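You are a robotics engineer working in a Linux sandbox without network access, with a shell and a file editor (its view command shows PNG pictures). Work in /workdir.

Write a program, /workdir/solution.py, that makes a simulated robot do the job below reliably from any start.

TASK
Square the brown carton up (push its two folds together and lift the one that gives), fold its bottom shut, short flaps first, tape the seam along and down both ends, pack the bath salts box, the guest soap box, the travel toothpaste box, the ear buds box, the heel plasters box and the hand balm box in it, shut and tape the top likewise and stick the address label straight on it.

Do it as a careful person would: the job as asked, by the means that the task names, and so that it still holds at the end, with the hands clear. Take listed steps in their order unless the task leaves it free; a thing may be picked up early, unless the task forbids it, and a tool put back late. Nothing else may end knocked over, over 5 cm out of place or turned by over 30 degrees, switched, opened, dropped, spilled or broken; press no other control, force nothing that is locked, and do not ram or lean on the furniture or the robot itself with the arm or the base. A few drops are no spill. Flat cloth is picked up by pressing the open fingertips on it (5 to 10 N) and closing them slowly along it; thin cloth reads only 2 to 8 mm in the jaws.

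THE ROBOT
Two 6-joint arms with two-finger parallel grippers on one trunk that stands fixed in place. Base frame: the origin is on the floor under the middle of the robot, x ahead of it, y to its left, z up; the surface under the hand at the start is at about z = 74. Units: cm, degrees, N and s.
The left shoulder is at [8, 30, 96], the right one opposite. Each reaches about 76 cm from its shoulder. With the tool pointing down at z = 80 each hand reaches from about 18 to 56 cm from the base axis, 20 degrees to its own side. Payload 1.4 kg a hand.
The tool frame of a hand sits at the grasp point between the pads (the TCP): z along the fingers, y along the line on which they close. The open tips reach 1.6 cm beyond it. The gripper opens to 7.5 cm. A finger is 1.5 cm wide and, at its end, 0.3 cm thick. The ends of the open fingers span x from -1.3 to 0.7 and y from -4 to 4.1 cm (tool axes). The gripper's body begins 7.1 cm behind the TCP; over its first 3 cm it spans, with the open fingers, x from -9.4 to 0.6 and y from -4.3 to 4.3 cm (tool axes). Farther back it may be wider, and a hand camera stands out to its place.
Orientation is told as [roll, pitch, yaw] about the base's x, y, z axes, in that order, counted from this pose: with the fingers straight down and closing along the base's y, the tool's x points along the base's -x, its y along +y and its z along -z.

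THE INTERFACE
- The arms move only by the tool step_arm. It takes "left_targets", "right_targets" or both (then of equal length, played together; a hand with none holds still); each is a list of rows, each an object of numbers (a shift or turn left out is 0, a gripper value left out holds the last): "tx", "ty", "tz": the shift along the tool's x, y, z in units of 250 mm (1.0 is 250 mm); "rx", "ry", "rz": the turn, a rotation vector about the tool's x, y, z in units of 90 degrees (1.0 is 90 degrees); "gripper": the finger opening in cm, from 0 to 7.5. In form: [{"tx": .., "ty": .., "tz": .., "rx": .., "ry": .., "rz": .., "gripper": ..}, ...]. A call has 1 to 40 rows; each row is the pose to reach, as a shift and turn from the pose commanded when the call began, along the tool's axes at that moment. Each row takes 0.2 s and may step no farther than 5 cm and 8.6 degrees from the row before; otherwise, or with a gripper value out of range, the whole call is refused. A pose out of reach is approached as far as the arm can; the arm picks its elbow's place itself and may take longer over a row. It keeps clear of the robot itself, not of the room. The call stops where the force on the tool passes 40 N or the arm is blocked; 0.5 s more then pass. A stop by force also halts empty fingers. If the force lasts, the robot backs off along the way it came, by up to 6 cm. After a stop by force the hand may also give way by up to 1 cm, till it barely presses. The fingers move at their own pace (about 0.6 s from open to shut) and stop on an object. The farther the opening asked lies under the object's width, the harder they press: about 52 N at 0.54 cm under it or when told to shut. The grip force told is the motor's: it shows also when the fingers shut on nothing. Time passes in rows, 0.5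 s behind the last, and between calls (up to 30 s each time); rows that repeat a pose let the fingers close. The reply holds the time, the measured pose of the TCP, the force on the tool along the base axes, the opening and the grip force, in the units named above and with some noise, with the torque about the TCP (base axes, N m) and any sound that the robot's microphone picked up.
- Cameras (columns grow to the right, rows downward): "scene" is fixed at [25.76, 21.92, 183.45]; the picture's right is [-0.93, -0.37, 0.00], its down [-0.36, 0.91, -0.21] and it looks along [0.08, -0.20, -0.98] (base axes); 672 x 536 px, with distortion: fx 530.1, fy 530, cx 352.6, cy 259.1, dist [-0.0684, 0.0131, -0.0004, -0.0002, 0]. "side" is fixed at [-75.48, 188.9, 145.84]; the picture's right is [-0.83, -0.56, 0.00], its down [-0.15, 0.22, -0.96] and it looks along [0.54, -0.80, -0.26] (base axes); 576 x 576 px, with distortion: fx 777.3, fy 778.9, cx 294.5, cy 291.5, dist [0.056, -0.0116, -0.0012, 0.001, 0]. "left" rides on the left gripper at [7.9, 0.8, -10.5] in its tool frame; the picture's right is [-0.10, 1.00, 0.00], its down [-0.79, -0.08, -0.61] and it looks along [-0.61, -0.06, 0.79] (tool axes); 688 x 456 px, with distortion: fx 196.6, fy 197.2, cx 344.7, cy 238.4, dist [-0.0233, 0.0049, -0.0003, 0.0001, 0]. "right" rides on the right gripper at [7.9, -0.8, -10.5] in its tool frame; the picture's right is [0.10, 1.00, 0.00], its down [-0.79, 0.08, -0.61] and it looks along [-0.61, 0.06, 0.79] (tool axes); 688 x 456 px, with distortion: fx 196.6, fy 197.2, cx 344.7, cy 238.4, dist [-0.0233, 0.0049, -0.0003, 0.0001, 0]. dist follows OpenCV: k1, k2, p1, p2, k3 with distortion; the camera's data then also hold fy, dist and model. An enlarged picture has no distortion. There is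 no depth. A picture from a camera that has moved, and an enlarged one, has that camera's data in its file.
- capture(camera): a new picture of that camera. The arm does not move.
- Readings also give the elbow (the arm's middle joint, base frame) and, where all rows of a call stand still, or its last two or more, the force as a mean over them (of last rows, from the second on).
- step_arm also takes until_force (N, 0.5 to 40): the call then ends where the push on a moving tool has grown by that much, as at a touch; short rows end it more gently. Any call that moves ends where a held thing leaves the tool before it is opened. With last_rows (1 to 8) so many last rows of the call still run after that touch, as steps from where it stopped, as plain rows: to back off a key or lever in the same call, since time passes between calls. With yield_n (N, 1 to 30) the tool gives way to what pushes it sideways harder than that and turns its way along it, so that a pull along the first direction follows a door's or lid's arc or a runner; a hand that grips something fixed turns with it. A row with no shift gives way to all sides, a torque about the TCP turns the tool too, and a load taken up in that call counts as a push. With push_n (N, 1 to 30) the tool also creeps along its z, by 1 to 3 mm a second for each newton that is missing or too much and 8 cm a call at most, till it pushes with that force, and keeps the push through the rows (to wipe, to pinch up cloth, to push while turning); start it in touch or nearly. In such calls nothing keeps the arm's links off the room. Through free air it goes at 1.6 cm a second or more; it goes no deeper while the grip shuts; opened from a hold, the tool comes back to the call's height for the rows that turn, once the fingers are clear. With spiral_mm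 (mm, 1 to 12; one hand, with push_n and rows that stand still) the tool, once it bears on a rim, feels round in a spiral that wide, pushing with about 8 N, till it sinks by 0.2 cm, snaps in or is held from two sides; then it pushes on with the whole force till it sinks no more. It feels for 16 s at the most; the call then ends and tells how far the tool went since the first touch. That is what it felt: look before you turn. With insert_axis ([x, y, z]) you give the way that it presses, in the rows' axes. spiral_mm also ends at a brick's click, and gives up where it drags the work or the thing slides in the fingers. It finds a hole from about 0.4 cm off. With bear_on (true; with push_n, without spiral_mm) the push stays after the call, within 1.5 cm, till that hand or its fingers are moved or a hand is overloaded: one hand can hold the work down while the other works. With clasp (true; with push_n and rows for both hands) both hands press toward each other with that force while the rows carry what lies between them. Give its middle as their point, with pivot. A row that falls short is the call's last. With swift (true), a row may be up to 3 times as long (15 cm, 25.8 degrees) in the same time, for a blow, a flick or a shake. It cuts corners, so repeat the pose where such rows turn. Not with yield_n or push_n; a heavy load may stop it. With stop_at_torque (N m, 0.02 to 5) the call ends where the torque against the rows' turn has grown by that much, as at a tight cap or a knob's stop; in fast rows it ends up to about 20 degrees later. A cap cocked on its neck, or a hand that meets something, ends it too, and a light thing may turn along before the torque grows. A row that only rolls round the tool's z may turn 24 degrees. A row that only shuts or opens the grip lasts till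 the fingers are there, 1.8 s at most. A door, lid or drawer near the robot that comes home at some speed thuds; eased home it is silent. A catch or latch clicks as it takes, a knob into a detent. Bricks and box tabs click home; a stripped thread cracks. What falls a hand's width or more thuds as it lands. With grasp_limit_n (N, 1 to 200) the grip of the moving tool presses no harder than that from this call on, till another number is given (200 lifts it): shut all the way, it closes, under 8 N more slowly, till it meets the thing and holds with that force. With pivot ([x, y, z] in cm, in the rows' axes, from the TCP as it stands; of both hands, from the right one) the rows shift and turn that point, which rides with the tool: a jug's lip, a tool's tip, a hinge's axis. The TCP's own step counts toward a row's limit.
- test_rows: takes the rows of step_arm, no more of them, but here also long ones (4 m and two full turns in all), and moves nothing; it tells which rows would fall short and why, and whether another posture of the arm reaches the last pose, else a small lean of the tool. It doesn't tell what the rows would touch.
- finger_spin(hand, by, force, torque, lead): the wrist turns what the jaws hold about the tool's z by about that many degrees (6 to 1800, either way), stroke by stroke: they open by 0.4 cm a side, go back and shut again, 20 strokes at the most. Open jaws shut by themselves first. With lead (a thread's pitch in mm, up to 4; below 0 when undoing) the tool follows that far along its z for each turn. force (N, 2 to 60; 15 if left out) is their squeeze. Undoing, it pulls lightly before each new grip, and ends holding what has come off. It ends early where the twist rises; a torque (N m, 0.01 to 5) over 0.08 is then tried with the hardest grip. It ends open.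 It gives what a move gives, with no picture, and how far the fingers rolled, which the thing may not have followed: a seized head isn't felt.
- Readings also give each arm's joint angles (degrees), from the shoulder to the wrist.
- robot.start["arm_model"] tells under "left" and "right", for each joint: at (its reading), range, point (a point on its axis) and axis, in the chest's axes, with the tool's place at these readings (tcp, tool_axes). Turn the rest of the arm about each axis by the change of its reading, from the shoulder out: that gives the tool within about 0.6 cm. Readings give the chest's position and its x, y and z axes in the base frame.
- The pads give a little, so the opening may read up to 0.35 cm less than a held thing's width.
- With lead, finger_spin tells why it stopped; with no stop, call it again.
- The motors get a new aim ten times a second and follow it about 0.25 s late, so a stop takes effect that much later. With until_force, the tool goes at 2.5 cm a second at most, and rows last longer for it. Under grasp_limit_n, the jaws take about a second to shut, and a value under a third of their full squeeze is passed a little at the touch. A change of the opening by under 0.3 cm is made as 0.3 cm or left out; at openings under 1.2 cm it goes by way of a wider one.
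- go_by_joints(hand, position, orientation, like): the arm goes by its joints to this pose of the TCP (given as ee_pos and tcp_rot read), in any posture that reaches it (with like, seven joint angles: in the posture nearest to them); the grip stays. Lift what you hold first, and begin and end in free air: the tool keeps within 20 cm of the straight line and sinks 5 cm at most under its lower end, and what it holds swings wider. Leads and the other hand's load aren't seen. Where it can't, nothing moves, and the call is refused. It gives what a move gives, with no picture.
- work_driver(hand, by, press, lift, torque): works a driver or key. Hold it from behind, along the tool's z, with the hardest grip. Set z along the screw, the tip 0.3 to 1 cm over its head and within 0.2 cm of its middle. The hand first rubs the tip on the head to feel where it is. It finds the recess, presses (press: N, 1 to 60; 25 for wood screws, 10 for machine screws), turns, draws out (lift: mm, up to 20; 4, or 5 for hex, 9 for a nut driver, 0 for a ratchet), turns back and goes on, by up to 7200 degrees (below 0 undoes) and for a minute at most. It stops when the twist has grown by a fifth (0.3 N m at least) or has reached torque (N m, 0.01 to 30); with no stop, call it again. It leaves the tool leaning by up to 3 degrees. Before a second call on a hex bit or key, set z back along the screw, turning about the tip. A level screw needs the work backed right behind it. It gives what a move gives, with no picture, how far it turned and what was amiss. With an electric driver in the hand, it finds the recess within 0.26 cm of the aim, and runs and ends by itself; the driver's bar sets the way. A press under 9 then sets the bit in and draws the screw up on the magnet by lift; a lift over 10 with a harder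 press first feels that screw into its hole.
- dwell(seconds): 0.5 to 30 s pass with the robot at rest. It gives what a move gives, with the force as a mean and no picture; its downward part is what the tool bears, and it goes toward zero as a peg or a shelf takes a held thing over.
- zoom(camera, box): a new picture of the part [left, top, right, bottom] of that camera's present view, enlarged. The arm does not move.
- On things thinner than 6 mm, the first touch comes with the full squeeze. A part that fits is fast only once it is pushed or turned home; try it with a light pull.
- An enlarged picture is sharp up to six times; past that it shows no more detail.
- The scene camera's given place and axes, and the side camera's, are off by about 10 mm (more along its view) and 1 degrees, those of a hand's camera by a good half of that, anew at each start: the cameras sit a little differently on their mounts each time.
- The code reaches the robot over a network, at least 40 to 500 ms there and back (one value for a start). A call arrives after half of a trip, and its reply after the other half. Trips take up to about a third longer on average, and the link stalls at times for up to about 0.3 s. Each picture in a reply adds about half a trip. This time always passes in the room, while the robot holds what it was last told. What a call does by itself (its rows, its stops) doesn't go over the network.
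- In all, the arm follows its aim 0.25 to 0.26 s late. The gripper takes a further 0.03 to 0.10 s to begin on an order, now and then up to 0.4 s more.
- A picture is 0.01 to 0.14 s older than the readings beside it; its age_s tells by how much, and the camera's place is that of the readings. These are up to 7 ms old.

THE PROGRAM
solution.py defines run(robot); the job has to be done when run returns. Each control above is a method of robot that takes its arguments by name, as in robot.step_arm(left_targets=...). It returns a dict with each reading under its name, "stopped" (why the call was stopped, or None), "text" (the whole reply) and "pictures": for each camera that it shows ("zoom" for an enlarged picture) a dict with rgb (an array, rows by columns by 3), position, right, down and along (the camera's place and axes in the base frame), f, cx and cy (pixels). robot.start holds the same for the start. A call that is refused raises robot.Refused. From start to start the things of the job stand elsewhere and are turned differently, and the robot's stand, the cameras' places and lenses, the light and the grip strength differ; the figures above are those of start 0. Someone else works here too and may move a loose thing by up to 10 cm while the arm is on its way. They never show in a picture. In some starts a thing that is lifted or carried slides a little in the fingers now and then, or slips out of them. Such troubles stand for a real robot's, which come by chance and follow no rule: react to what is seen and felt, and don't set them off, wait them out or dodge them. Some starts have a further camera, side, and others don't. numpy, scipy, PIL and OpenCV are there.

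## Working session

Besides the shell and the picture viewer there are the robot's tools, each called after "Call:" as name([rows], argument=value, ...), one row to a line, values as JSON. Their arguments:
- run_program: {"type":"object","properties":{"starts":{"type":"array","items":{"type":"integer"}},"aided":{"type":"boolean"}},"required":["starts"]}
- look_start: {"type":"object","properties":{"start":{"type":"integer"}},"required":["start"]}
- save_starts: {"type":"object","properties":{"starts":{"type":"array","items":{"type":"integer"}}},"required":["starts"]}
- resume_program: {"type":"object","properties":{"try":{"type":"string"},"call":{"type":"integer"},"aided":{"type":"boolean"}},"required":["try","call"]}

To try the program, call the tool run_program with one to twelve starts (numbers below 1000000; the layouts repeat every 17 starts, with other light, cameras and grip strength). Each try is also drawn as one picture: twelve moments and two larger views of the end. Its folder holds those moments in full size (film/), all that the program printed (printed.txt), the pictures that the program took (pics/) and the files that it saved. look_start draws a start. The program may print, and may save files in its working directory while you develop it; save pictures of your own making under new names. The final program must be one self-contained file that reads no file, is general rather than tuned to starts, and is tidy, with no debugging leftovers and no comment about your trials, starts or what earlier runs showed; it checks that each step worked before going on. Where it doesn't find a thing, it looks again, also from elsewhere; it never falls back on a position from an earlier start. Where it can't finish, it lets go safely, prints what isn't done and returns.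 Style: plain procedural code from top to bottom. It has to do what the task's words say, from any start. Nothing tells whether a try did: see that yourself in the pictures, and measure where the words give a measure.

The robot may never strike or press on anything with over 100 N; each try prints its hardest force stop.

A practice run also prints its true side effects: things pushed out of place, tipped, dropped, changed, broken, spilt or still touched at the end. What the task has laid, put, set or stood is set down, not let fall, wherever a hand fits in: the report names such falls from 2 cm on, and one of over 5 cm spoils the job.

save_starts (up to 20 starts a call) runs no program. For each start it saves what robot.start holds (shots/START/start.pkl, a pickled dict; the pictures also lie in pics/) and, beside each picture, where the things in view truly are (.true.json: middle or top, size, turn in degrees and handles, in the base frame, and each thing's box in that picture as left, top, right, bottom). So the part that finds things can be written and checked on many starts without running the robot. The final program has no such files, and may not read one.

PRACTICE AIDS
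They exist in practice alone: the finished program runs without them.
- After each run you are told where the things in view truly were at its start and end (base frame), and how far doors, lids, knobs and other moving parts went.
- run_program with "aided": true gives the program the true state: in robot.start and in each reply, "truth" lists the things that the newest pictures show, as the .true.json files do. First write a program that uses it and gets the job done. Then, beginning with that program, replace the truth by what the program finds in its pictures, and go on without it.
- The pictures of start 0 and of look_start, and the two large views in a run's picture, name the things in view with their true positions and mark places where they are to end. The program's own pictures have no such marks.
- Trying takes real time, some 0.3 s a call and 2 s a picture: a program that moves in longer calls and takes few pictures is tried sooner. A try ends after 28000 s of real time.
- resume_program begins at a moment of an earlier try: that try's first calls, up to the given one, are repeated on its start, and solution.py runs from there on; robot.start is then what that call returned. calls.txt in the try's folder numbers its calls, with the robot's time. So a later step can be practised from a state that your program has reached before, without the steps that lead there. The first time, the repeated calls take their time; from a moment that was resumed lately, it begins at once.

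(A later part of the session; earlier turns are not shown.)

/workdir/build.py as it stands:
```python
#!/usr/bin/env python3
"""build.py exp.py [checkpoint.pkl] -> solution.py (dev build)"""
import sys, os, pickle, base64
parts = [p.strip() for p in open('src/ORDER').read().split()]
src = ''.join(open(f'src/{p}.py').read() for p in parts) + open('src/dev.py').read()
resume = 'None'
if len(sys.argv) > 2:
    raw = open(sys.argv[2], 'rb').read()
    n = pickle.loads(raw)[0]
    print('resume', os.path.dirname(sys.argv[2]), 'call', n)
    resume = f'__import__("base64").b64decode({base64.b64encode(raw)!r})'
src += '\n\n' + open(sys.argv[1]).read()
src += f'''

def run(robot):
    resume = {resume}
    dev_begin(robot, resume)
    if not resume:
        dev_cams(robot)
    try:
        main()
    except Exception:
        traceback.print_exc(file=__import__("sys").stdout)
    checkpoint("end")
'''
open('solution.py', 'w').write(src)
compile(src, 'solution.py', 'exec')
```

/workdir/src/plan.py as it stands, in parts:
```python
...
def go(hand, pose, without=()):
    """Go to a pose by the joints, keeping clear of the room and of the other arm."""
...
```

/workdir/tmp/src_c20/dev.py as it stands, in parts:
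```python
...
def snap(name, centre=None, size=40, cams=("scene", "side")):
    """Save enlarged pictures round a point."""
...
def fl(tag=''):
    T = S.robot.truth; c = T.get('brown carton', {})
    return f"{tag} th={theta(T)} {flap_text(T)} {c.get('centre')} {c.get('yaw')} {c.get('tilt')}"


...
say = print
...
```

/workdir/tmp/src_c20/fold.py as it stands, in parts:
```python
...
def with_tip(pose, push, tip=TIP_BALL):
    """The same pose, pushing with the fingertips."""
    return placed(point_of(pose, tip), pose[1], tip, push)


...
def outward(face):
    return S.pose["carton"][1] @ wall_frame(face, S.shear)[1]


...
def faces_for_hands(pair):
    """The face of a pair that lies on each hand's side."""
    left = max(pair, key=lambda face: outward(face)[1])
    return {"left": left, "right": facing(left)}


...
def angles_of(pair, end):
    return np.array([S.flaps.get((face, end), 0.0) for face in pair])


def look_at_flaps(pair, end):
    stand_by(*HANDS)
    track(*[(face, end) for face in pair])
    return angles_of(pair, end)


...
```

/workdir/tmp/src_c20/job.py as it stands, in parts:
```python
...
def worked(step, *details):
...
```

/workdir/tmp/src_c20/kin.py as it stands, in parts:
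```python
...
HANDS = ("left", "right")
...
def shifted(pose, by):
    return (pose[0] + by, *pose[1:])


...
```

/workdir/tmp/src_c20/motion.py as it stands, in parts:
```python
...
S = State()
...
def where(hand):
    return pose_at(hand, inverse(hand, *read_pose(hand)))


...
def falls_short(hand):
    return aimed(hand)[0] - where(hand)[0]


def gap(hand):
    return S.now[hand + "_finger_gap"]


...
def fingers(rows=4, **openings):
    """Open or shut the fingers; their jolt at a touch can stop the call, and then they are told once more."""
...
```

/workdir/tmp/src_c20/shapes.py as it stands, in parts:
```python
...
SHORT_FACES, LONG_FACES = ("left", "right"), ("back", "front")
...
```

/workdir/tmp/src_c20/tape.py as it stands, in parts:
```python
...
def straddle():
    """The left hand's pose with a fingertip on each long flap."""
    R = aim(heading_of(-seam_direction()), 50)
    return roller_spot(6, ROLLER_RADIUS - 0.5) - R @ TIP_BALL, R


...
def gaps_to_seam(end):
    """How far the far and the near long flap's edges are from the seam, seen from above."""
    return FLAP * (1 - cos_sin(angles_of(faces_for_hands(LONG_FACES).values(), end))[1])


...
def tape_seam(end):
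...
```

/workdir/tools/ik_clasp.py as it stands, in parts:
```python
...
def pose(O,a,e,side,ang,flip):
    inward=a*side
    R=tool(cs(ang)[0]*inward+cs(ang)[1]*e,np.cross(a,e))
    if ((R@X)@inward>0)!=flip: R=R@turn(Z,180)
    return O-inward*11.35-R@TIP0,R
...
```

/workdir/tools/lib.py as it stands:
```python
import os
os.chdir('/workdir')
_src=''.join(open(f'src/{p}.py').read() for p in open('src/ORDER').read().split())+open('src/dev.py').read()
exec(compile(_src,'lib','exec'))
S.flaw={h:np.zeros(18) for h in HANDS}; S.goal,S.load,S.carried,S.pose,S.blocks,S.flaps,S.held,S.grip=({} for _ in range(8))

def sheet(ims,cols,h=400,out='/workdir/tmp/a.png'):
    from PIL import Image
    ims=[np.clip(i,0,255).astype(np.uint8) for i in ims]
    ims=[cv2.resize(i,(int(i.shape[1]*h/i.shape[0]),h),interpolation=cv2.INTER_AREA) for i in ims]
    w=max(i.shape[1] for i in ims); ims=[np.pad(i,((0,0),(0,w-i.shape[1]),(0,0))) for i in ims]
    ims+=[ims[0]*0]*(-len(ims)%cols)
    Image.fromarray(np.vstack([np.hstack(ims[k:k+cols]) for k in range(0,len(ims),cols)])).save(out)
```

```bash
cd /workdir && grep -n "" runs/124_start106/log.txt | sed -n '/^[0-9]*:3[5-9][0-9] /,$p' | cut -c1-210 | head -60
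```

```text
98:350 back th=87.4 bb=2 fb=50 lb=90 rb=93 [46.5, -12.9, 86.6] -26.0 90
99:369 TRACK true [49.6 -7.6 86.6] hd -26 up [-0.  0. -1.] th 87 fb=50 ft=2 lb=90 rb=93 | prior (0.1,0.4,-0.0) hd -0.5 sh 0 lb+6 rb+4 | seen (0.1,-0.3,-0.0) hd -0.2 sh -0 lb+6 rb+4 0.88
100:DONE fold the long bottom flaps cpu 3 == checkpoint 08 at call 369 t=904.9
101:374 TRACK true [49.6 -7.6 86.6] hd -26 up [-0.  0. -1.] th 87 fb=50 ft=2 lb=90 rb=93 | prior (0.1,-0.3,-0.0) hd -0.2 sh -0 lb+6 rb+4 | seen (0.1,-0.3,-0.0) hd -0.2 sh -0 lb+6 rb+4 0.89
102:376 SEEN gun -0.2,-0.3,-2 moved 0.2
103:380 SEEN gun -0.1,-0.3,0 moved 0.1
104:387 in hand fit [80.  61.8 80.  61.8]
105:387 INHAND gun prior [ 0.  -0.3  0.2] seen [-0.1 -0.4  0.4] turned 0.3
106:389 TRACK true [49.6 -7.6 86.6] hd -26 up [-0. -0. -1.] th 87 bb=34 fb=50 lb=90 rb=93 | prior (0.1,-0.3,-0.0) hd -0.1 sh -0 lb+6 rb+4 | seen (0.1,-0.3,-0.0) hd -0.1 sh 0 lb+6 rb+4 0.88
107:396 press roller [-11.6   0.5  -6.3] b=8 C [45.7, -14.7, 86.6] -26.0
108:  [call 397 heard: rip]
109:398 press roller [-10.2   0.6  -6.7] b=6 C [44.6, -14.6, 86.6] -25.0
110:  [call 399 heard: snap]
111:400 press roller [-9.6  0.7 -7. ] b=5 C [44.6, -14.6, 86.6] -25.0
112:400 TROUBLE Trouble('the tape does not take hold') @ tape_seam:2400 > start_strip:2321 > require:190  th=87.4 bb=72 fb=90 lb=90 rb=93 [44.6, -14.6, 86.6] -25.0 90
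113:Trouble: the tape does not take hold
114:434 TROUBLE Trouble('the carton is not to be made out') @ take_stock:2946 > track:3213 > track:1450 > require:190  th=87.4 bb=40 fb=53 lb=89 [43.2, 23.7, 92.2] 13.0 165
115:Trouble: the carton is not to be made out
116:458 TROUBLE Trouble('the carton is not to be made out') @ tape_seam:2393 > look_at_flaps:1782 > track:3213 > track:1450 > require:190  th=87.4 bb=40 fb=53 lb=89 [43.2, 23.7, 92.2] 13.0 165
117:Trouble: the carton is not to be made out
118:483 TROUBLE Trouble('the carton is not to be made out') @ take_stock:2946 > track:3213 > track:1450 > require:190  th=87.4 bb=40 fb=53 lb=89 [43.2, 23.7, 92.2] 13.0 165
119:Trouble: the carton is not to be made out
120:507 TROUBLE Trouble('the carton is not to be made out') @ tape_seam:2393 > look_at_flaps:1782 > track:3213 > track:1450 > require:190  th=87.4 bb=40 fb=53 lb=89 [43.2, 23.7, 92.2] 13.0 165
121:Trouble: the carton is not to be made out
122:532 TROUBLE Trouble('the carton is not to be made out') @ take_stock:2946 > track:3213 > track:1450 > require:190  th=87.4 bb=40 fb=53 lb=89 [43.2, 23.7, 92.2] 13.0 165
123:Trouble: the carton is not to be made out
124:556 TROUBLE Trouble('the carton is not to be made out') @ tape_seam:2393 > look_at_flaps:1782 > track:3213 > track:1450 > require:190  th=87.4 bb=40 fb=53 lb=89 [43.2, 23.7, 92.2] 13.0 165
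125:Trouble: the carton is not to be made out
126:581 TROUBLE Trouble('the carton is not to be made out') @ take_stock:2946 > track:3213 > track:1450 > require:190  th=87.4 bb=40 fb=53 lb=89 [43.2, 23.7, 92.2] 13.0 165
127:Trouble: the carton is not to be made out
128:605 TROUBLE Trouble('the carton is not to be made out') @ tape_seam:2393 > look_at_flaps:1782 > track:3213 > track:1450 > require:190  th=87.4 bb=40 fb=53 lb=89 [43.2, 23.7, 92.2] 13.0 165
129:Trouble: the carton is not to be made out
130:630 TROUBLE Trouble('the carton is not to be made out') @ take_stock:2946 > track:3213 > track:1450 > require:190  th=87.4 bb=40 fb=53 lb=89 [43.2, 23.7, 92.2] 13.0 165
131:Trouble: the carton is not to be made out
132:== checkpoint end at call 630 t=1431.5
```

View /workdir/runs/124_start106/film.png

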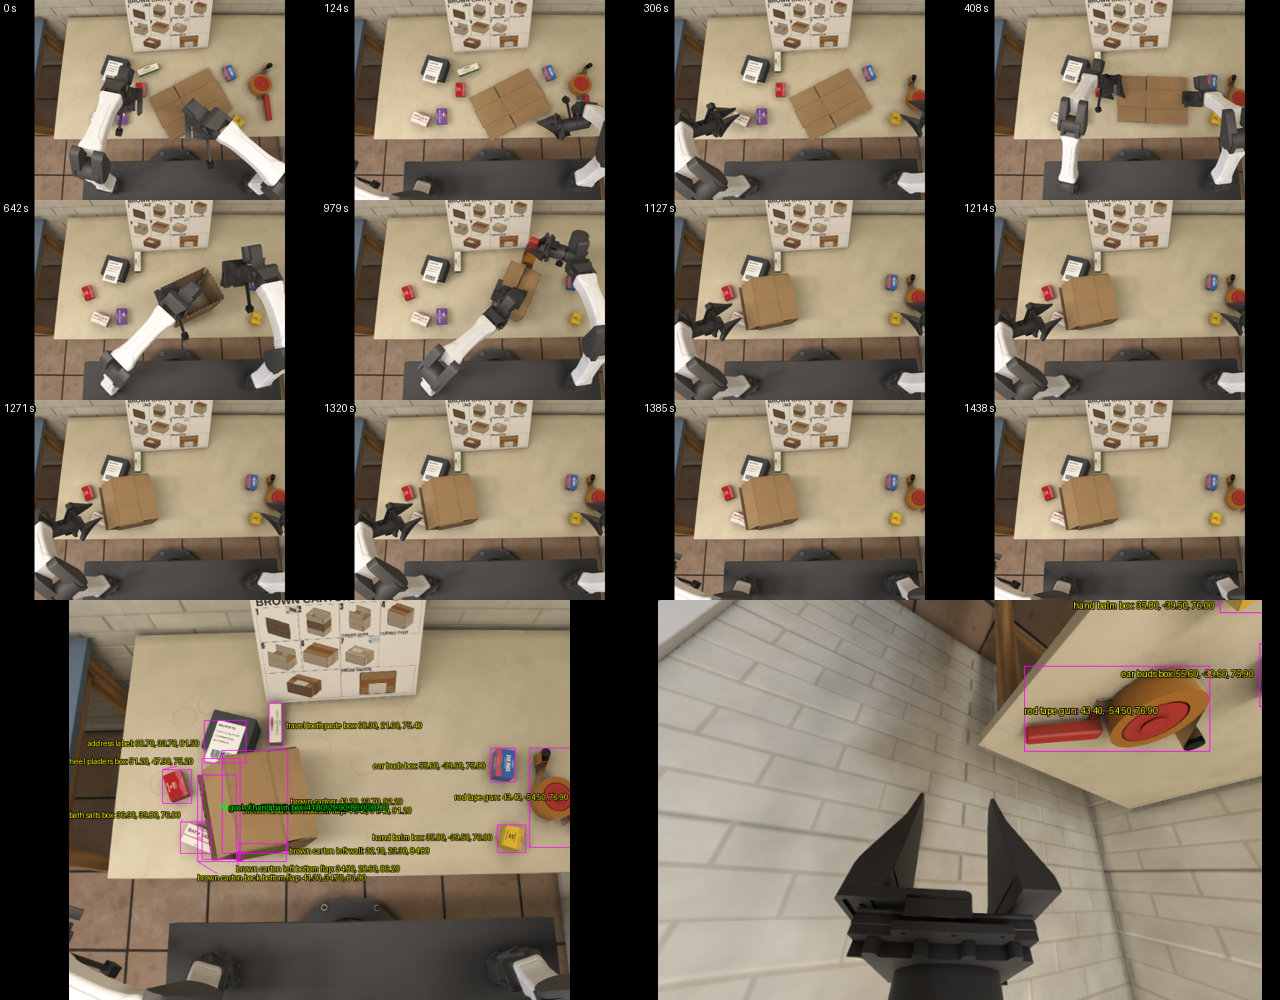

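```bash
cd /workdir && sed -n '/^39[0-9]/p;/^4[01][0-9]/p' runs/124_start106/calls.txt | cut -c1-200; ls runs/124_start106/pics | awk -F_ '$1>385 && $1<436' | grep png | tr '\n' ' '; cat src/motion.py | sed -n 1,220p
```

```text
390 936.0 s step_arm
391 943.1 s step_arm
392 945.0 s step_arm
393 952.4 s step_arm
394 954.9 s step_arm
395 957.2 s step_arm
396 961.0 s step_arm
397 965.0 s step_arm
398 969.4 s step_arm
399 973.7 s step_arm
400 978.7 s step_arm
401 980.5 s dwell
402 985.3 s step_arm
403 990.5 s step_arm
404 997.4 s step_arm
405 999.5 s step_arm
406 1005.8 s step_arm
407 1008.1 s step_arm
408 1009.9 s step_arm
409 1011.1 s step_arm
410 1012.9 s step_arm
411 1014.5 s step_arm
412 1017.4 s step_arm
413 1017.6 s zoom
414 1018.1 s zoom
415 1018.6 s zoom
416 1019.2 s capture
417 1019.6 s capture
418 1020.1 s capture
419 1026.7 s step_arm
411_zoom.png 412_zoom.png 413_zoom.png 416_zoom.png 417_zoom.png 418_zoom.png 419_zoom.png 420_zoom.png 423_zoom.png 424_zoom.png 431_zoom.png 432_zoom.png 433_zoom.png 434_zoom.png 

# ---------------------------------------------------------------- moving the arms

class State:
    """What the program knows: the robot, its last readings and what has been measured."""


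S = State()


class Trouble(Exception):
    """A step did not work."""


def require(condition, complaint):
    if not condition:
        raise Trouble(complaint)


def begin(robot):
    S.robot = robot
    S.now = robot.start
    S.flaw = {hand: np.zeros(18) for hand in HANDS}
    S.sent = {hand: read_pose(hand) for hand in HANDS}
    S.lead = {hand: np.zeros(6) for hand in HANDS}
    S.unsure, S.packed, S.awkward = set(), set(), set()
    S.goal, S.load, S.held, S.grip, S.carried, S.pose, S.blocks, S.flaps = ({} for _ in range(8))
    S.shear, S.sounds, S.home, S.seen, S.on_the_way = 2.0, [], None, None, None


def other(hand):
    return HANDS[hand == "left"]


def read_pose(hand):
    return np.array(S.now[hand + "_ee_pos"], float), rpy(*S.now[hand + "_tcp_rot"])


def sag(q):
    """How far the arm's weight bends the joints beyond their readings."""
    upper, fore, last = np.radians(np.moveaxis(np.cumsum(q[..., 1:4], -1), -1, 0))
    swing = np.radians(q[..., 4])
    return vec(0, 0.49 * np.sin(upper) + 0.37 * np.sin(fore - 0.24), 0, 0.64 * np.sin(last), 0.47 * np.cos(last) * np.sin(swing), 0)


def true_base(hand, flaw):
    """A flaw holds six joint offsets, the camera mount's shift and turn, and the arm base's; the base's told place
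    makes up for most of what the offsets would shift a hand that points down."""
    return arm_base(hand) + flaw[12:15] + 0.43 * (flaw[2] + flaw[3]) * X, from_rotvec(np.radians(flaw[15:18] - 0.9 * Y))


def pose_at(hand, q, flaw=None):
    """Where the tool truly is at these joint readings."""
    flaw = S.flaw[hand] if flaw is None else flaw
    (p, R), (base, tilt) = forward(hand, q + sag(q) + flaw[:6]), true_base(hand, flaw)
    return base + (p - arm_base(hand)) @ tilt.T, tilt @ R


def joints_at(hand, pose):
    """The joint readings that put the tool truly at this pose."""
    base, tilt = true_base(hand, S.flaw[hand])
    q = inverse(hand, arm_base(hand) + (pose[0] - base) @ tilt, tilt.T @ pose[1]) - S.flaw[hand][:6]
    return q - sag(q)


def wrench(push, lever):
    return np.r_[push, np.cross(lever, push) / 100]


def placed(point, R, offset, push=np.zeros(3)):
    """The pose that puts a point riding with the tool at a place, where it exerts a force."""
    return point - R @ offset, R, wrench(push, R @ offset)


def joints_to_send(hand, pose):
    """The joint angles to ask for a true pose; its third part, if any, is a force and torque to exert there."""
    q = joints_at(hand, pose)
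    effort = pose[2] if len(pose) > 2 else np.zeros(6)
    if hand in S.load:
        weight, centre = S.load[hand]
        effort = effort + wrench(weight * Z, pose[1] @ centre)
    return q + np.degrees(jacobian(hand, q) @ effort / JOINT_STIFFNESS)


def joint_slack(q):
    """Degrees left before the nearest joint's end; below zero where a pose is out of reach."""
    return np.minimum(q - JOINT_LOW, JOINT_HIGH - q).min(-1)


def slack(hand, pose):
    return joint_slack(joints_at(hand, pose))


def where(hand):
    return pose_at(hand, inverse(hand, *read_pose(hand)))


def aimed(hand):
    return S.goal.get(hand) or pose_at(hand, inverse(hand, *S.sent[hand]))


def falls_short(hand):
    return aimed(hand)[0] - where(hand)[0]


def gap(hand):
    return S.now[hand + "_finger_gap"]


def between(a, b, t):
    """The pose a fraction t of the way from pose a to pose b."""
    push = sum(share * pose[2] for share, pose in ((1 - t, a), (t, b)) if len(pose) > 2)
    return a[0] + t * (b[0] - a[0]), a[1] @ from_rotvec(t * rotvec(a[1].T @ b[1])), push + np.zeros(6)


def rows_between(pairs, step, swing):
    """How many rows it takes to get from the first to the second pose of all these pairs."""
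    count = max(max(norm(b[0] - a[0]) / step, angle_between(a[1], b[1]) / swing) for a, b in pairs)
    return max(1, math.ceil(count - 1e-6))


def as_row(origin, pose):
    shift = origin[1].T @ (pose[0] - origin[0]) / 25.0
    spin = rotvec(origin[1].T @ pose[1]) / (math.pi / 2)
    return dict(zip(("tx", "ty", "tz", "rx", "ry", "rz"), map(float, (*shift, *spin))))


def move(left=None, right=None, step=2.0, swing=6.0, grip=None, hold=0, **options):
    """Lead the hands through lists of true poses.

    Each joint's aim runs ahead by what its friction would hold it back."""
    paths = {hand: path for hand, path in (("left", left), ("right", right)) if path}
    require(paths and all(slack(hand, pose) > -4 for hand, path in paths.items() for pose in path), "a place is out of reach")
    last = {hand: aimed(hand) for hand in paths}
    joints = {hand: joints_to_send(hand, last[hand]) for hand in paths}
    rows = []
    for k in range(max(len(path) for path in paths.values())):
        goal = {hand: path[min(k, len(path) - 1)] for hand, path in paths.items()}
        count = rows_between([(forward(h, joints[h]), forward(h, joints_to_send(h, goal[h]))) for h in paths], step, swing)
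        for i in range(count):
            rows.append({})
            for hand in paths:
                q = joints_to_send(hand, between(last[hand], goal[hand], (i + 1) / count))
                S.lead[hand] = np.clip(S.lead[hand] + 2 * (q - joints[hand]), -JOINT_LAG, JOINT_LAG)
                joints[hand], rows[-1][hand] = q, forward(hand, q + S.lead[hand])
        last = goal
    S.goal.update(last)
    play(rows + rows[-1:] * hold, grip, **options)


def play(rows, grip=None, **options):
    """Send rows of poses, as the motors read them, in as few calls as they allow."""
    hands, queue, S.sounds = list(rows[0]), [], []
    for before, row in zip([S.sent] + rows, rows):
        count = rows_between([(before[hand], row[hand]) for hand in hands], 4.8, 8.3)
        queue += [{hand: between(before[hand], row[hand], (i + 1) / count)[:2] for hand in hands} for i in range(count)]
    while queue:
        part = list(itertools.takewhile(lambda row: all(angle_between(S.sent[h][1], row[h][1]) < 150 for h in hands), queue[:40]))
        queue = queue[len(part):]
        call = {hand + "_targets": [as_row(S.sent[hand], row[hand]) for row in part] for hand in hands}
        for hand, opening in (grip or {}).items():
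            call[hand + "_targets"][0]["gripper"] = float(opening)
        S.now = S.robot.step_arm(**call, **options)
        S.sounds += re.findall(r"\w+", S.now.get("heard") or "")
        misses = [float(cm) + float(degrees) / 4 for cm, degrees in re.findall(r"short by ([\d.]+) cm and ([\d.]+) deg", S.now["text"])]
        if misses:
            S.unsure.update(hands)
        if S.now["stopped"] or max(misses, default=0) > 2.5:
            for hand in hands:
                way = [S.sent[hand]] + [row[hand] for row in part]
                S.sent[hand] = read_pose(hand) if "the measured one" in S.now["text"] else nearest_on(way, read_pose(hand))
                S.goal.pop(hand, None)
                S.unsure.add(hand)
            raise Trouble("a move was stopped")
        S.sent.update(part[-1])


def reset_aim(hand):
    """After a stop it is not known just where the motors aim; in free air, tell them anew."""
    p, R = S.sent[hand]
    angles = Rotation.from_matrix(R @ TOOL_DOWN).as_euler("xyz", degrees=True)
    try:
        S.now = S.robot.go_by_joints(hand=hand, position=list(map(float, p)), orientation=list(map(float, angles)))
        S.unsure.discard(hand)
    except S.robot.Refused:
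        pass


def nearest_on(path, pose):
    """The pose on a path that lies nearest to the given one."""
    options = [between(a, b, t)[:2] for a, b in zip(path, path[1:]) for t in np.linspace(0, 1, 11)]
    return min(options, key=lambda o: norm(o[0] - pose[0]) + 0.1 * angle_between(o[1], pose[1]))


def fingers(rows=4, **openings):
    """Open or shut the fingers; their jolt at a touch can stop the call, and then they are told once more."""
    options = {key: openings.pop(key) for key in list(openings) if key not in HANDS}
    try:
        play([{hand: S.sent[hand] for hand in openings}] * rows, openings, **options)
    except Trouble:
        play([{hand: S.sent[hand] for hand in openings}] * rows, openings, **options)


def rest(seconds=0.5):
    S.now = S.robot.dwell(seconds=seconds)


def settle(tolerance=0.15, **goals):
    """Make up for what the soft joints fall short of these poses, in free air."""
    for _ in range(3):
        paths = {}
        for hand, goal in goals.items():
            p, R = where(hand)
            if norm(goal[0] - p) > tolerance or angle_between(goal[1], R) > 6 * tolerance:
                sent = aimed(hand)
                paths[hand] = [(sent[0] + 0.7 * (goal[0] - p), from_rotvec(0.7 * rotvec(goal[1] @ R.T)) @ sent[1])]
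        if not paths:
            return
        move(**paths)
```

```bash
cd /workdir && ls runs/124_start106/film/ runs/124_start106 | head -60 | tr '\n' ' '; echo; grep -h "press roller" runs/12[124]_*/log.txt | awk '{print}' | wc -l; for f in runs/12[124]_*/log.txt; do awk -v f=${f:5:13} '/press roller/{n++; s=s" | "$4" "$5" "$6" "$7} /above roller|take hold/{ if(n>1) print f, s; n=0; s=""}' $f; done | cut -c1-200; echo; grep -h "press roller" runs/124_*/log.txt | cut -c1-100 | head -30
```

```text
runs/124_start106: calls.txt ck_01.pkl ck_02.pkl ck_03.pkl ck_04.pkl ck_05.pkl ck_06.pkl ck_07.pkl ck_08.pkl ck_end.pkl film film.png log.txt pics printed.txt rec_0066_relocate.pkl rec_0070_relocate.pkl rec_0082_relocate.pkl rec_0085_relocate.pkl rec_0100_relocate.pkl rec_0102_relocate.pkl rec_0119_track.pkl rec_0126_relocate.pkl rec_0141_relocate.pkl rec_0145_track.pkl rec_0153_track.pkl rec_0160_track.pkl rec_0169_track.pkl rec_0187_track.pkl rec_0191_relocate.pkl rec_0205_relocate.pkl rec_0213_track.pkl rec_0225_track.pkl rec_0231_track.pkl rec_0241_track.pkl rec_0248_track.pkl rec_0259_track.pkl rec_0266_track.pkl rec_0297_track.pkl rec_0312_track.pkl rec_0318_track.pkl rec_0328_track.pkl rec_0335_track.pkl rec_0369_track.pkl rec_0374_track.pkl rec_0376_relocate.pkl rec_0380_relocate.pkl rec_0387_hand.pkl rec_0389_track.pkl rec_0434_track.pkl rec_0458_track.pkl rec_0483_track.pkl rec_0507_track.pkl rec_0532_track.pkl rec_0556_track.pkl rec_0581_track.pkl rec_0605_track.pkl rec_0630_track.pkl solution.py 
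77
122_start107/  | [-10. 0.8 -5.8] b=5 | [-9.2 0.7 -5.9] b=3 | [-7.9 0.8 -6. ]
122_start107/  | [-11.2 0.5 -5.5] b=8 | [-8.6 0.8 -6. ] | [-5.7 1.1 -6.6] b=1
122_start107/  | [-10. 0. -5.] b=7 | [-9.7 0.1 -5. ] | [-9. -0.1 -4.8] b=6
124_start106/  | [-11.6 0.5 -6.3] b=8 | [-10.2 0.6 -6.7] b=6 | [-9.6 0.7 -7. ]

355 press roller [-11.5   0.2  -4.8] b=8 C [46.1, -14.6, 86.6] -27.0
849 press roller [-11.7   0.5  -5.6] b=8 C [52.1, -1.6, 79.2] -27.0
396 press roller [-11.6   0.5  -6.3] b=8 C [45.7, -14.7, 86.6] -26.0
398 press roller [-10.2   0.6  -6.7] b=6 C [44.6, -14.6, 86.6] -25.0
400 press roller [-9.6  0.7 -7. ] b=5 C [44.6, -14.6, 86.6] -25.0
406 press roller [-12.    0.4  -5. ] b=8 C [46.1, -14.3, 86.6] -27.0
858 press roller [-11.9   0.   -4.9] b=9 C [52.5, -1.1, 79.2] -28.0
358 press roller [-11.5   0.3  -5. ] b=8 C [43.6, -20.9, 86.6] -26.0
835 press roller [-11.5   0.3  -4.9] b=8 C [50.9, -6.7, 79.2] -32.0
502 press roller [-11.5   0.4  -5. ] b=8 C [45.6, -14.6, 86.6] -28.0
1032 press roller [-11.6   0.4  -5.1] b=8 C [52.3, -1.3, 79.2] -28.0
375 press roller [-11.5   0.1  -5. ] b=8 C [45.4, -14.9, 86.6] -27.0
858 press roller [-11.5   0.2  -4.8] b=8 C [52.3, -1.2, 79.2] -28.0
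409 press roller [-11.9   0.3  -4.8] b=8 C [45.8, -15.1, 86.6] -26.0
938 press roller [-11.9   0.1  -4.9] b=9 C [52.5, -1.1, 79.2] -28.0
423 press roller [-11.5   0.3  -5.2] b=8 C [46.1, -14.1, 86.6] -27.0
905 press roller [-11.6   0.1  -4.8] b=8 C [52.6, -1.1, 79.2] -27.0
371 press roller [-11.5   0.1  -5. ] b=8 C [45.6, -15.8, 86.6] -27.0
793 press roller [-11.6   0.3  -4.8] b=8 C [52.8, -1.6, 79.2] -26.0
393 press roller [-11.6   0.2  -4.6] b=8 C [46.1, -14.9, 86.6] -27.0
877 press roller [-11.7   0.1  -4.9] b=8 C [52.5, -1.0, 79.2] -28.0
414 press roller [-11.5  -0.   -4.9] b=8 C [46.2, -14.7, 86.6] -27.0
872 press roller [-11.4   0.   -5. ] b=8 C [52.6, -1.7, 79.2] -28.0
410 press roller [-11.5   0.3  -4.8] b=8 C [45.9, -14.8, 86.6] -27.0
918 press roller [-11.6   0.4  -5.2] b=9 C [52.1, -1.5, 79.2] -26.0
```

```bash
cd /workdir && export OMP_NUM_THREADS=1 && grep -n "^def \|^class " src/dev.py | tr '\n' ' '; sed -n '/^def snap/,/^$/p;/^def gt/,/^$/p' src/dev.py; cat > exp/r1.py <<'E'
def main():
    global move
    try:
        tape_seam('bottom')
    except Trouble as e:
        say('TROUBLE', e)
    snap('t0', S.pose['carton'][0], 30, ('scene', 'side', 'left'))
    _mv = move; k = [0]
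    def mv(*a, **kw):
        _mv(*a, **kw); k[0] += 1
        if k[0] < 5:
            say(k[0], [h for h in HANDS if kw.get(h)], where('left')[0].round(1), falls_short('left').round(1), S.sounds)
            snap(f't{k[0]}', S.pose['carton'][0], 30, ('scene', 'side', 'left'))
    move = mv
    for step, *details in [(rest, 1.0)] + [(step, hand) for step in (release, put_back) for hand in HANDS]:
        worked(step, *details)
E
python3 build.py exp/r1.py runs/124_start106/ck_08.pkl
```

```text
10:class Counter: 40:def checkpoint(name): 49:def dev_begin(robot, resume=None): 62:def show(tag="", hands=HANDS): 68:def project_dev(pic, P): 78:def snap(name, centre=None, size=40, cams=("scene", "side")): 97:def dev_cams(robot): 101:def close_up(name, hand, point, size): 116:def theta(T): 122:def desc(hand, P): 127:def peek(name, hand, eye, target, size): 141:def errors(T=None, only=None): 157:def make_view(camera, picture): 164:def force(hand): 168:def dbg(*a): 176:def flap_text(T): 180:def fl(tag=''): 185:def carton_truth(T): 201:def carton_error(true, pose=None, shear=None, flaps=None): 210:def state_copy(): 216:def dump(name, **more): 223:def track(*flaps, **k): 243:def relocate(name): 252:def look_in_hand(hand, *a): 261:def gt(tag=''): 270:def contents(only=None): 278:def trouble_text(e): 282:def keep(name, views): 286:def record(tag, name): 290:def run_steps(until=None): 309:def print(*a, **k): 314:def inspect_ends(tag=''): def snap(name, centre=None, size=40, cams=("scene", "side")):
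    """Save enlarged pictures round a point."""
    ims = []
    for cam in cams:
        if cam in ("left", "right"):
            ims.append(S.robot.capture(camera=cam)["pictures"][cam]["rgb"]); continue
        if cam not in S.cams:
            continue
        c = S.cams[cam]
        u = project_dev(c, centre)[0]
        w = size / np.linalg.norm(np.array(centre) - c["position"]) * c["f"] / 2
        H, W = c["shape"]
        u = np.clip(u, [w, w * 0.8], [W - w, H - w * 0.8])
        box = [int(max(0, u[0] - w)), int(max(0, u[1] - w * 0.8)), int(min(W, u[0] + w)), int(min(H, u[1] + w * 0.8))]
        ims.append(S.robot.zoom(camera=cam, box=box)["pictures"]["zoom"]["rgb"])
    ims = [cv2.resize(i, (int(i.shape[1] * 480 / i.shape[0]), 480), interpolation=cv2.INTER_AREA) for i in ims]
    Image.fromarray(np.hstack(ims)).save(f"s_{name}.png")

def gt(tag=''):
    """roller place in seam coordinates, by the readings"""
    t = seam_direction(); o = roller_spot(0, 0); B = np.array([t, np.cross(Z, t), Z])
    G = compose(where('right'), invert(S.grip['right']))
    beta = np.degrees(np.arctan2(-G[1][:, 0] @ t, -G[1][2, 0]))
    c = S.robot.truth.get('brown carton', {})
    return f"{tag} roller {(B @ (point_of(G, ROLLER) - o)).round(1)} b={beta:.0f} C {c.get('centre')} {c.get('yaw')}"

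resume runs/124_start106 call 369
```

Call:
resume_program(try="runs/124_start106", call=369, aided=true)

```text
start 106: the program ran to its end; ended at 1156 s after 97 calls; force stops 0; side effects: parcel back is still touched; picture: runs/125_start106/film.png
truly, at the start (base frame, cm): brown carton middle [41.7, 0.3, 74.2], turned -63.0 degrees; bath salts box middle [36.9, 39.8, 76.0], turned -112.0 degrees; brown carton inside top [37.7, -1.7, 81.8], turned -63.0 degrees; guest soap box middle [38.3, 29.3, 75.5], turned 3.0 degrees; travel toothpaste box middle [63.6, 15.8, 75.4], turned 111.0 degrees; ear buds box middle [60.9, -27.8, 75.9], turned -164.0 degrees; heel plasters box middle [52.5, 19.9, 75.2], turned 0.0 degrees; hand balm box middle [34.5, -29.7, 76.0], turned -136.0 degrees; address label middle [60.7, 33.7, 81.5], turned -106.0 degrees; brown carton left bottom flap middle [32.5, -0.3, 74.8], turned to 0.0 degrees (shut 90.0, open 0.0); brown carton front bottom flap middle [33.7, -3.7, 74.2], turned to 0.0 degrees (shut 90.0, open 0.0); brown carton left top flap middle [47.7, 7.3, 74.8], turned to 0.0 degrees (shut 90.0, open 0.0); brown carton left wall middle [40.1, 3.5, 74.8], turned to 2.0 degrees (shut 90.0, open 0.0); brown carton back bottom flap middle [40.5, -17.1, 75.1], turned to 0.0 degrees (shut 90.0, open 0.0); brown carton front top flap middle [49.6, 4.3, 74.2], turned to 0.0 degrees (shut 90.0, open 0.0); brown carton right bottom flap middle [42.4, -20.0, 74.4], turned to -0.0 degrees (shut 90.0, open 0.0)
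truly, at the end (base frame, cm): brown carton middle [31.5, 37.0, 88.1], turned 90.0 degrees; bath salts box middle [36.9, 39.8, 76.0], turned -112.0 degrees; brown carton inside top [22.8, 37.0, 90.2], turned 90.0 degrees; guest soap box middle [38.3, 29.3, 75.5], turned 3.0 degrees; travel toothpaste box middle [68.3, 21.6, 75.4], turned -179.0 degrees; ear buds box middle [55.6, -39.6, 75.9], turned 170.0 degrees; heel plasters box middle [51.2, 47.9, 75.2], turned 22.0 degrees; hand balm box middle [35.8, -39.5, 76.0], turned -18.0 degrees; address label middle [60.7, 33.7, 81.5], turned -106.0 degrees; brown carton front bottom flap middle [26.4, 37.0, 94.3], turned to 53.3 degrees (shut 90.0, open 0.0); brown carton front top flap middle [36.6, 37.0, 82.2], turned to -57.2 degrees (shut 90.0, open 0.0); brown carton left bottom flap middle [22.9, 30.0, 90.5], turned to 88.9 degrees (shut 90.0, open 0.0); brown carton right bottom flap middle [22.6, 44.7, 90.2], turned to 91.7 degrees (shut 90.0, open 0.0); brown carton left wall middle [24.1, 26.1, 85.9], turned to 87.4 degrees (shut 90.0, open 0.0); brown carton right wall middle [24.1, 48.5, 85.9], turned to 87.4 degrees (shut 90.0, open 0.0); brown carton back bottom flap middle [14.5, 37.6, 92.3], turned to 3.9 degrees (shut 90.0, open 0.0)
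truly, parts that move: brown carton left bottom flap turns from 90 (shut) to 0 (open) degrees: 0 at the start, -0.1 to 148 on the way, 88.9 at the end; brown carton front bottom flap turns from 90 (shut) to 0 (open) degrees: 0 at the start, -0.7 to 90.4 on the way, 53.3 at the end; brown carton left top flap turns from 90 (shut) to 0 (open) degrees: 0 at the start, 0 to 2.7 on the way, 0.9 at the end; brown carton left wall turns from 90 (shut) to 0 (open) degrees: 2 at the start, 2 to 135 on the way, 87.4 at the end; brown carton back bottom flap turns from 90 (shut) to 0 (open) degrees: 0 at the start, -43.5 to 75.8 on the way, 3.9 at the end; brown carton front top flap turns from 90 (shut) to 0 (open) degrees: 0 at the start, -123.3 to 3.3 on the way, -57.2 at the end; brown carton right bottom flap turns from 90 (shut) to 0 (open) degrees: -0 at the start, -0 to 153.2 on the way, 91.7 at the end; brown carton back wall turns from 90 (shut) to 0 (open) degrees: 178 at the start, 45 to 178 on the way, 92.6 at the end
TROUBLE the carton is not to be made out
1 ['left'] [36.4 35.8 98.9] [0. 0. 0.] []
2 ['right'] [36.5 35.8 98.9] [0. 0. 0.] []
```

```bash
cd /workdir && grep -v "^SEEN" runs/125_start106/log.txt | cut -c1-200 | head -40; python3 - <<'E'
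exec(open('/workdir/tools/lib.py').read())
import glob
from PIL import Image
fs=sorted(glob.glob('runs/125_start106/film/*')); say(len(fs),fs[:30])
E
```

```text
374 TRACK true [49.6 -7.6 86.6] hd -26 up [-0.  0. -1.] th 87 fb=50 ft=2 lb=90 rb=93 | prior (0.1,-0.3,-0.0) hd -0.2 sh -0 lb+6 rb+4 | seen (0.1,-0.3,-0.0) hd -0.2 sh 0 lb+6 rb+4 0.89
376 SEEN gun -0.2,-0.3,-2 moved 0.2
380 SEEN gun -0.1,-0.3,0 moved 0.1
387 in hand fit [82.5 60.  82.5 60. ]
387 INHAND gun prior [ 0.1 -0.   0.2] seen [-0.  -0.3  0.3] turned 0.5
389 TRACK true [49.6 -7.6 86.6] hd -26 up [-0. -0. -1.] th 87 bb=34 fb=50 lb=90 rb=93 | prior (0.1,-0.3,-0.0) hd -0.1 sh 0 lb+6 rb+4 | seen (0.1,-0.3,-0.0) hd -0.1 sh 0 lb+6 rb+4 0.88
  [call 396 heard: rip]
396 press roller [-11.6   0.6  -5.9] b=8 C [45.7, -14.8, 86.6] -26.0
  [call 397 heard: rip]
398 above roller [-11.4   0.4  -0.3] b=11 C [45.7, -14.8, 86.6] -26.0
399 landed roller [-11.3   0.3  -0.4] b=14 C [45.7, -14.8, 86.6] -26.0
  [call 400 heard: rip]
400 laid roller [-11.6   2.8  -4.7] b=15 C [45.7, -14.8, 86.6] -26.0 8
401 above roller [-11.2   0.7  -0.2] b=12 C [45.7, -14.8, 86.6] -26.0
402 landed roller [-11.2   0.5  -0.3] b=16 C [45.7, -14.8, 86.6] -26.0
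  [call 403 heard: rip]
403 laid roller [-11.5   2.7  -3.9] b=17 C [45.6, -14.8, 86.6] -27.0 8
404 above roller [-11.1   0.7  -0.2] b=14 C [45.6, -14.8, 86.6] -27.0
405 landed roller [-10.9   0.9  -0.2] b=17 C [45.6, -14.8, 86.6] -28.0
406 laid roller [-10.7   0.7  -0.5] b=20 C [45.6, -14.8, 86.6] -28.0 8
407 laid roller [-9.8  2.  -0.6] b=24 C [45.2, -14.9, 86.6] -29.0 10
  [call 408 heard: snap]
412 laid roller [ 15.8   9.7 -11.5] b=18 C [51.4, 42.0, 104.0] -67.0 12
412 hold 2.9
418 laid roller [12.3  1.4 -6.7] b=58 C [42.1, 4.0, 92.0] -82.0 11
419 laid roller [11.7  1.2 -6.8] b=58 C [42.3, 3.8, 92.0] -80.0 12
420 cut roller [12.6 -0.3 -6.3] b=27 C [42.3, 3.8, 92.0] -81.0
421 cut roller [12.6 -0.6 -5.9] b=21 C [42.3, 3.8, 92.0] -81.0
422 cut roller [12.5 -0.7 -5.6] b=15 C [42.3, 3.8, 92.0] -81.0
== checkpoint end at call 466 t=1154.2
12 ['runs/125_start106/film/00_0s.png', 'runs/125_start106/film/01_44s.png', 'runs/125_start106/film/02_103s.png', 'runs/125_start106/film/03_155s.png', 'runs/125_start106/film/04_228s.png', 'runs/125_start106/film/05_322s.png', 'runs/125_start106/film/06_412s.png', 'runs/125_start106/film/07_578s.png', 'runs/125_start106/film/08_792s.png', 'runs/125_start106/film/09_980s.png', 'runs/125_start106/film/10_1105s.png', 'runs/125_start106/film/11_1156s.png']
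```

View /workdir/runs/125_start106/film.png

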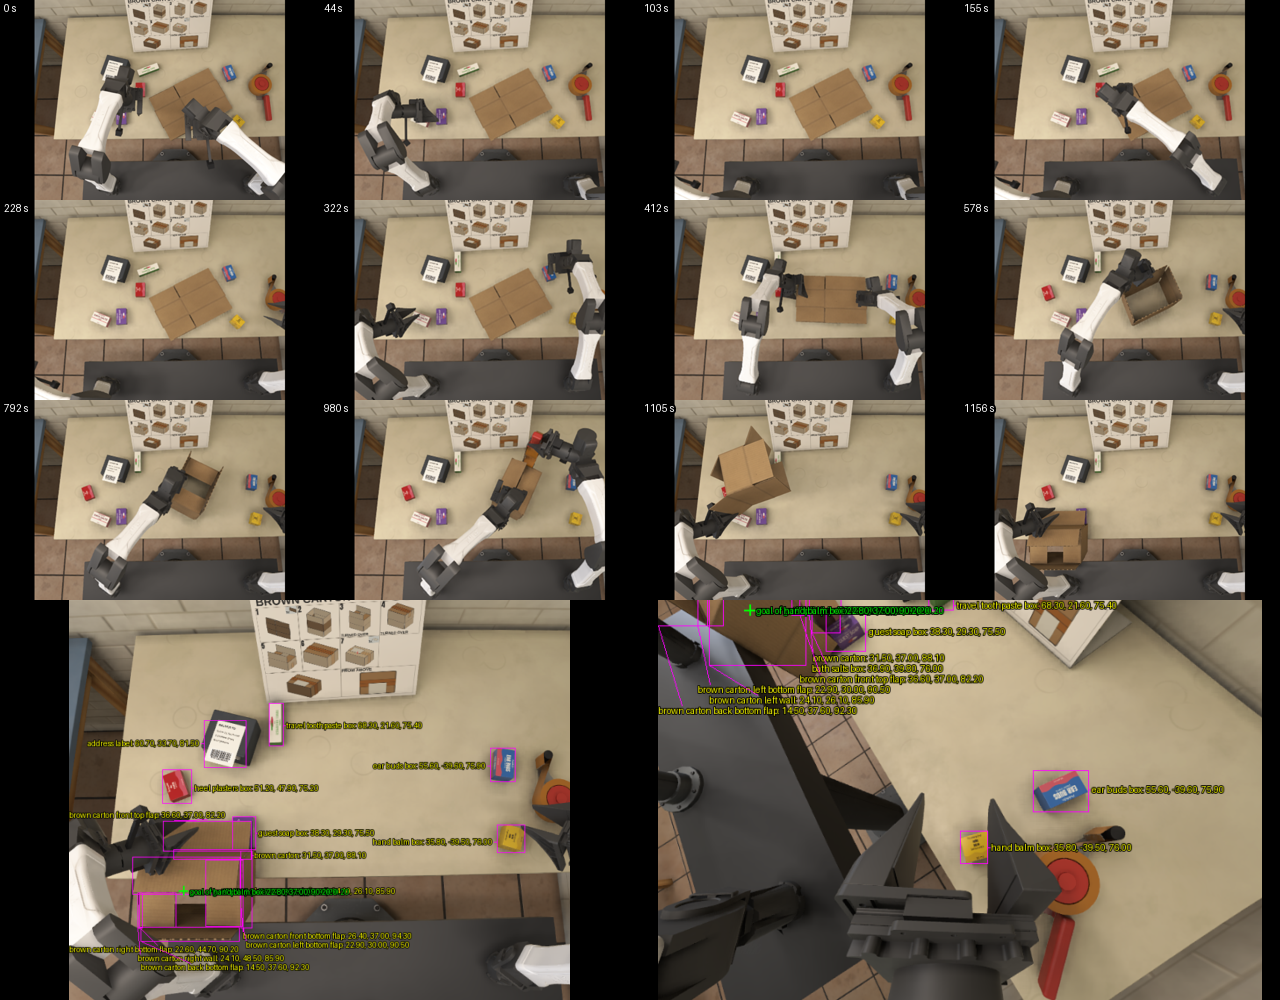

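```bash
cd /workdir && export OMP_NUM_THREADS=1 && sed -n '88,99p' runs/124_start106/log.txt | cut -c1-200; cat > exp/r1.py <<'E'
def main():
    end = 'bottom'
    look_at_flaps(LONG_FACES, end)
    faces = faces_for_hands(LONG_FACES)
    far, near = gaps_to_seam(end)
    pose, aside = straddle(), (far - near) / 2 * outward(faces["left"])
    say(faces, far, near, aside, angles_of(faces.values(), end))
    fingers(left=7.5)
    go("left", shifted(pose, 7 * Z + aside))
    c = S.pose['carton'][0] + 6 * Z
    snap('h0', c, 30, ('scene', 'side', 'left')); say(fl('h0'))
    for k, p in enumerate([with_tip(shifted(pose, 3.5 * Z + aside), -4 * Z), with_tip(shifted(pose, 1.5 * Z), -10 * Z), with_tip(pose, -20 * Z)]):
        move([p], step=0.7)
        snap(f'h{k+1}', c, 30, ('scene', 'side', 'left')); say(fl(f'h{k+1}'), falls_short('left').round(1), gap('left'))
E
python3 build.py exp/r1.py runs/124_start106/ck_08.pkl; sed -n '/^def plan_long_breaks/,$p' src/fold.py
```

```text
304 held th=87.4 lb=148 lt=1 rb=153 [35.9, -5.8, 86.6] -66.0 90
312 TRACK true [43.  -3.1 86.6] hd -66 up [ 0.  0. -1.] th 87 lb=96 rb=97 | prior (0.1,-0.7,-0.0) hd 0.2 sh -0 lb-6 rb-7 | seen (0.1,-0.3,-0.0) hd -0.1 sh 0  0.93
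DONE fold the short bottom flaps cpu 5 == checkpoint 07 at call 312 t=770.5
312 first_good 1 2.2
312 slide left 8.9 (hd -66 lean 54 q [20. 32. 27.]) (hd -26 lean 54 q [10. -8. -7.])
318 TRACK true [43.  -3.1 86.6] hd -66 up [ 0. -0. -1.] th 87 bb=-2 bt=1 lb=96 rb=97 | prior (0.1,-0.2,-0.0) hd -0.0 sh 0  | seen (0.1,-0.3,-0.0) hd -0.2 sh 0  0.9
321 carried th=87.4 lb=96 rb=97 [45.9, -13.6, 86.6] -27.0 90
328 TRACK true [49.7 -6.9 86.6] hd -27 up [-0.  0. -1.] th 87 lb=96 rb=97 | prior (0.3,-0.1,0.0) hd 0.7 sh 0  | seen (0.1,-0.2,0.0) hd -0.1 sh 0  0.91
328 break long 2.3 (hd -27 lean 54 q [11. -7. -6.]) (hd -27 lean 54 q [  5. -14. -11.]) (hd 16 lean 33 q [46.  1. 51.]) (hd 16 lean 33 q [38.  4. 56.]) (hd 63 lean 60 q [  7. -48. -37.])
335 TRACK true [49.7 -6.9 86.6] hd -27 up [-0. -0. -1.] th 87 lb=96 rb=97 | prior (0.1,-0.3,-0.0) hd -0.1 sh 0  | seen (0.0,-0.3,-0.0) hd -0.1 sh 0  0.92
350 back th=87.4 bb=2 fb=50 lb=90 rb=93 [46.5, -12.9, 86.6] -26.0 90
369 TRACK true [49.6 -7.6 86.6] hd -26 up [-0.  0. -1.] th 87 fb=50 ft=2 lb=90 rb=93 | prior (0.1,0.4,-0.0) hd -0.5 sh 0 lb+6 rb+4 | seen (0.1,-0.3,-0.0) hd -0.2 sh -0 lb+6 rb+4 0.88
resume runs/124_start106 call 369
def plan_long_breaks(end):
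    """The left hand's pinch and poses for the far flap, the right one's for the near flap and wall, and the least margin."""
    faces = faces_for_hands(LONG_FACES)
    far, near = faces["left"], faces["right"]
    stop, out = flap_spot(near, end, 0, -0.8)
    pinch, far_path, least = plan_fork("left", far, end, ghost(stop, 3 * out))
    rival = body_balls("left", pinch, hand_balls(0))
    _, near_path, also = plan_fork("right", near, end, rival, (-16, -24, -32), (-16, -24, -32))
    blocks = room("walls", *folded_with(near, end))
    backing, third = smoothest("right", [side_touches(stop + d * out, out, room(), blocks, rival) for d in (2.5, 0)])
    return pinch, far_path, near_path, backing, min(least, also, third)


def break_long_flaps(end):
    """Fold each long flap down and hold it till its crease gives; they spring back about half way."""
    faces = faces_for_hands(LONG_FACES)
    pinch, far_path, near_path, backing, least = plan_long_breaks(end)
    dbg("break long", least.round(1), desc("left", pinch), desc("left", far_path[-1]), desc("right", near_path[0]), desc("right", near_path[-1]), desc("right", backing[1]))
    fingers(left=5, right=FORK)
    go("left", shifted(pinch, OVER_FLAP - INTO_PINCH))
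    go("right", shifted(near_path[0], OVER_FLAP + outward(faces["right"])))
    stayed("carton")
    move([pinch], [shifted(near_path[0], outward(faces["right"]))], step=1.0)
    fingers(5, left=0)
    pinched("left")
    fork_flap("right", faces["right"], end, near_path, pinch)
    move([pinch], [with_tip(near_path[-1], -8 * Z)])
    rest(15)
    move(right=near_path[:0:-1], step=1.5)
    dbg(fl("back"))
    note_flaps([faces["right"]], end, 53.0)
    fingers(right=SPREAD)
    go("right", backing[0])
    move(right=backing[1:], step=0.8)
    fork_flap("left", faces["left"], end, far_path[:5], backing[1])
    move([far_path[3], far_path[2], shifted(far_path[2], 4 * Z)], backing[::-1], step=1.5)
    note_flaps([faces["left"]], end, 37.0)


def pinches(depth, alongs=(0.0,)):
    """Ways to pinch a flap, in its own frame: anywhere along it, slanted within its plane and either way round."""
    along, slant, flip = grid(alongs, range(-60, 61, 6), (1, -1))
    c, s = cos_sin(slant)
    return vec(along, FLAP - depth, 0), tool(vec(s, -c, 0), vec(0, 0, flip))


def carry_by_short_flaps(end, target):
    """Pinch both short flaps, set the carton down at a pose and pull it square."""
    faces = faces_for_hands(SHORT_FACES)
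    start, grips, paths = S.pose["carton"], pinches(1.3), {}

    def flap_at(hand, t):
        return compose(between(start, target, t), flap_frame(faces[hand], end, 0, S.shear + t * (91 - S.shear)))

    for hand in HANDS:
        own = [one for name, blocks in carton_parts(S.flaps).items() if name != (faces[hand], end) for one in blocks]
        first, last = (compose(flap_at(hand, t), grips) for t in (0, 1))
        margins = np.minimum.reduce([margin(hand, first, hand_balls(5), room((faces[hand], end))),
                                     margin(hand, last, hand_balls(3), room(*CARTON_PARTS) + blocks_at(target, own)),
                                     slack(hand, shifted(first, OVER_FLAP - INTO_PINCH)) / 6])
        k = np.argmax(np.minimum(margins, 2.5) - abs(grips[1][:, 0, 2]))
        paths[hand] = [shifted(compose(flap_at(hand, t), pick(grips, k)), 0.5 * Z * (0 < t < 1)) for t in np.linspace(0, 1, 7)]
        dbg('carry', hand, margins[k])
    fingers(left=5, right=5)
    for hand in HANDS:
        go(hand, shifted(paths[hand][0], OVER_FLAP - INTO_PINCH))
    stayed("carton")
    move(**{hand: paths[hand][:1] for hand in HANDS}, step=1.0)
    fingers(5, left=0, right=0)
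    pinched(*HANDS)
    move(**paths, step=1.0, hold=2)
    fingers(left=4, right=4)
    lift(OVER_FLAP - INTO_PINCH, *HANDS)
    note_carton(target, 90.0)


def angles_of(pair, end):
    return np.array([S.flaps.get((face, end), 0.0) for face in pair])


def look_at_flaps(pair, end):
    stand_by(*HANDS)
    track(*[(face, end) for face in pair])
    return angles_of(pair, end)


def fold_short_flaps(end):
    if angles_of(SHORT_FACES, end).min() < 25:
        break_short_flaps(end)
        look_at_flaps(SHORT_FACES, end)
    for _ in range(2):
        overbend_short_flaps(end)
        if look_at_flaps(SHORT_FACES, end).min() > 72:
            break
    require(angles_of(SHORT_FACES, end).min() > 55, "the short flaps do not stay down")
```

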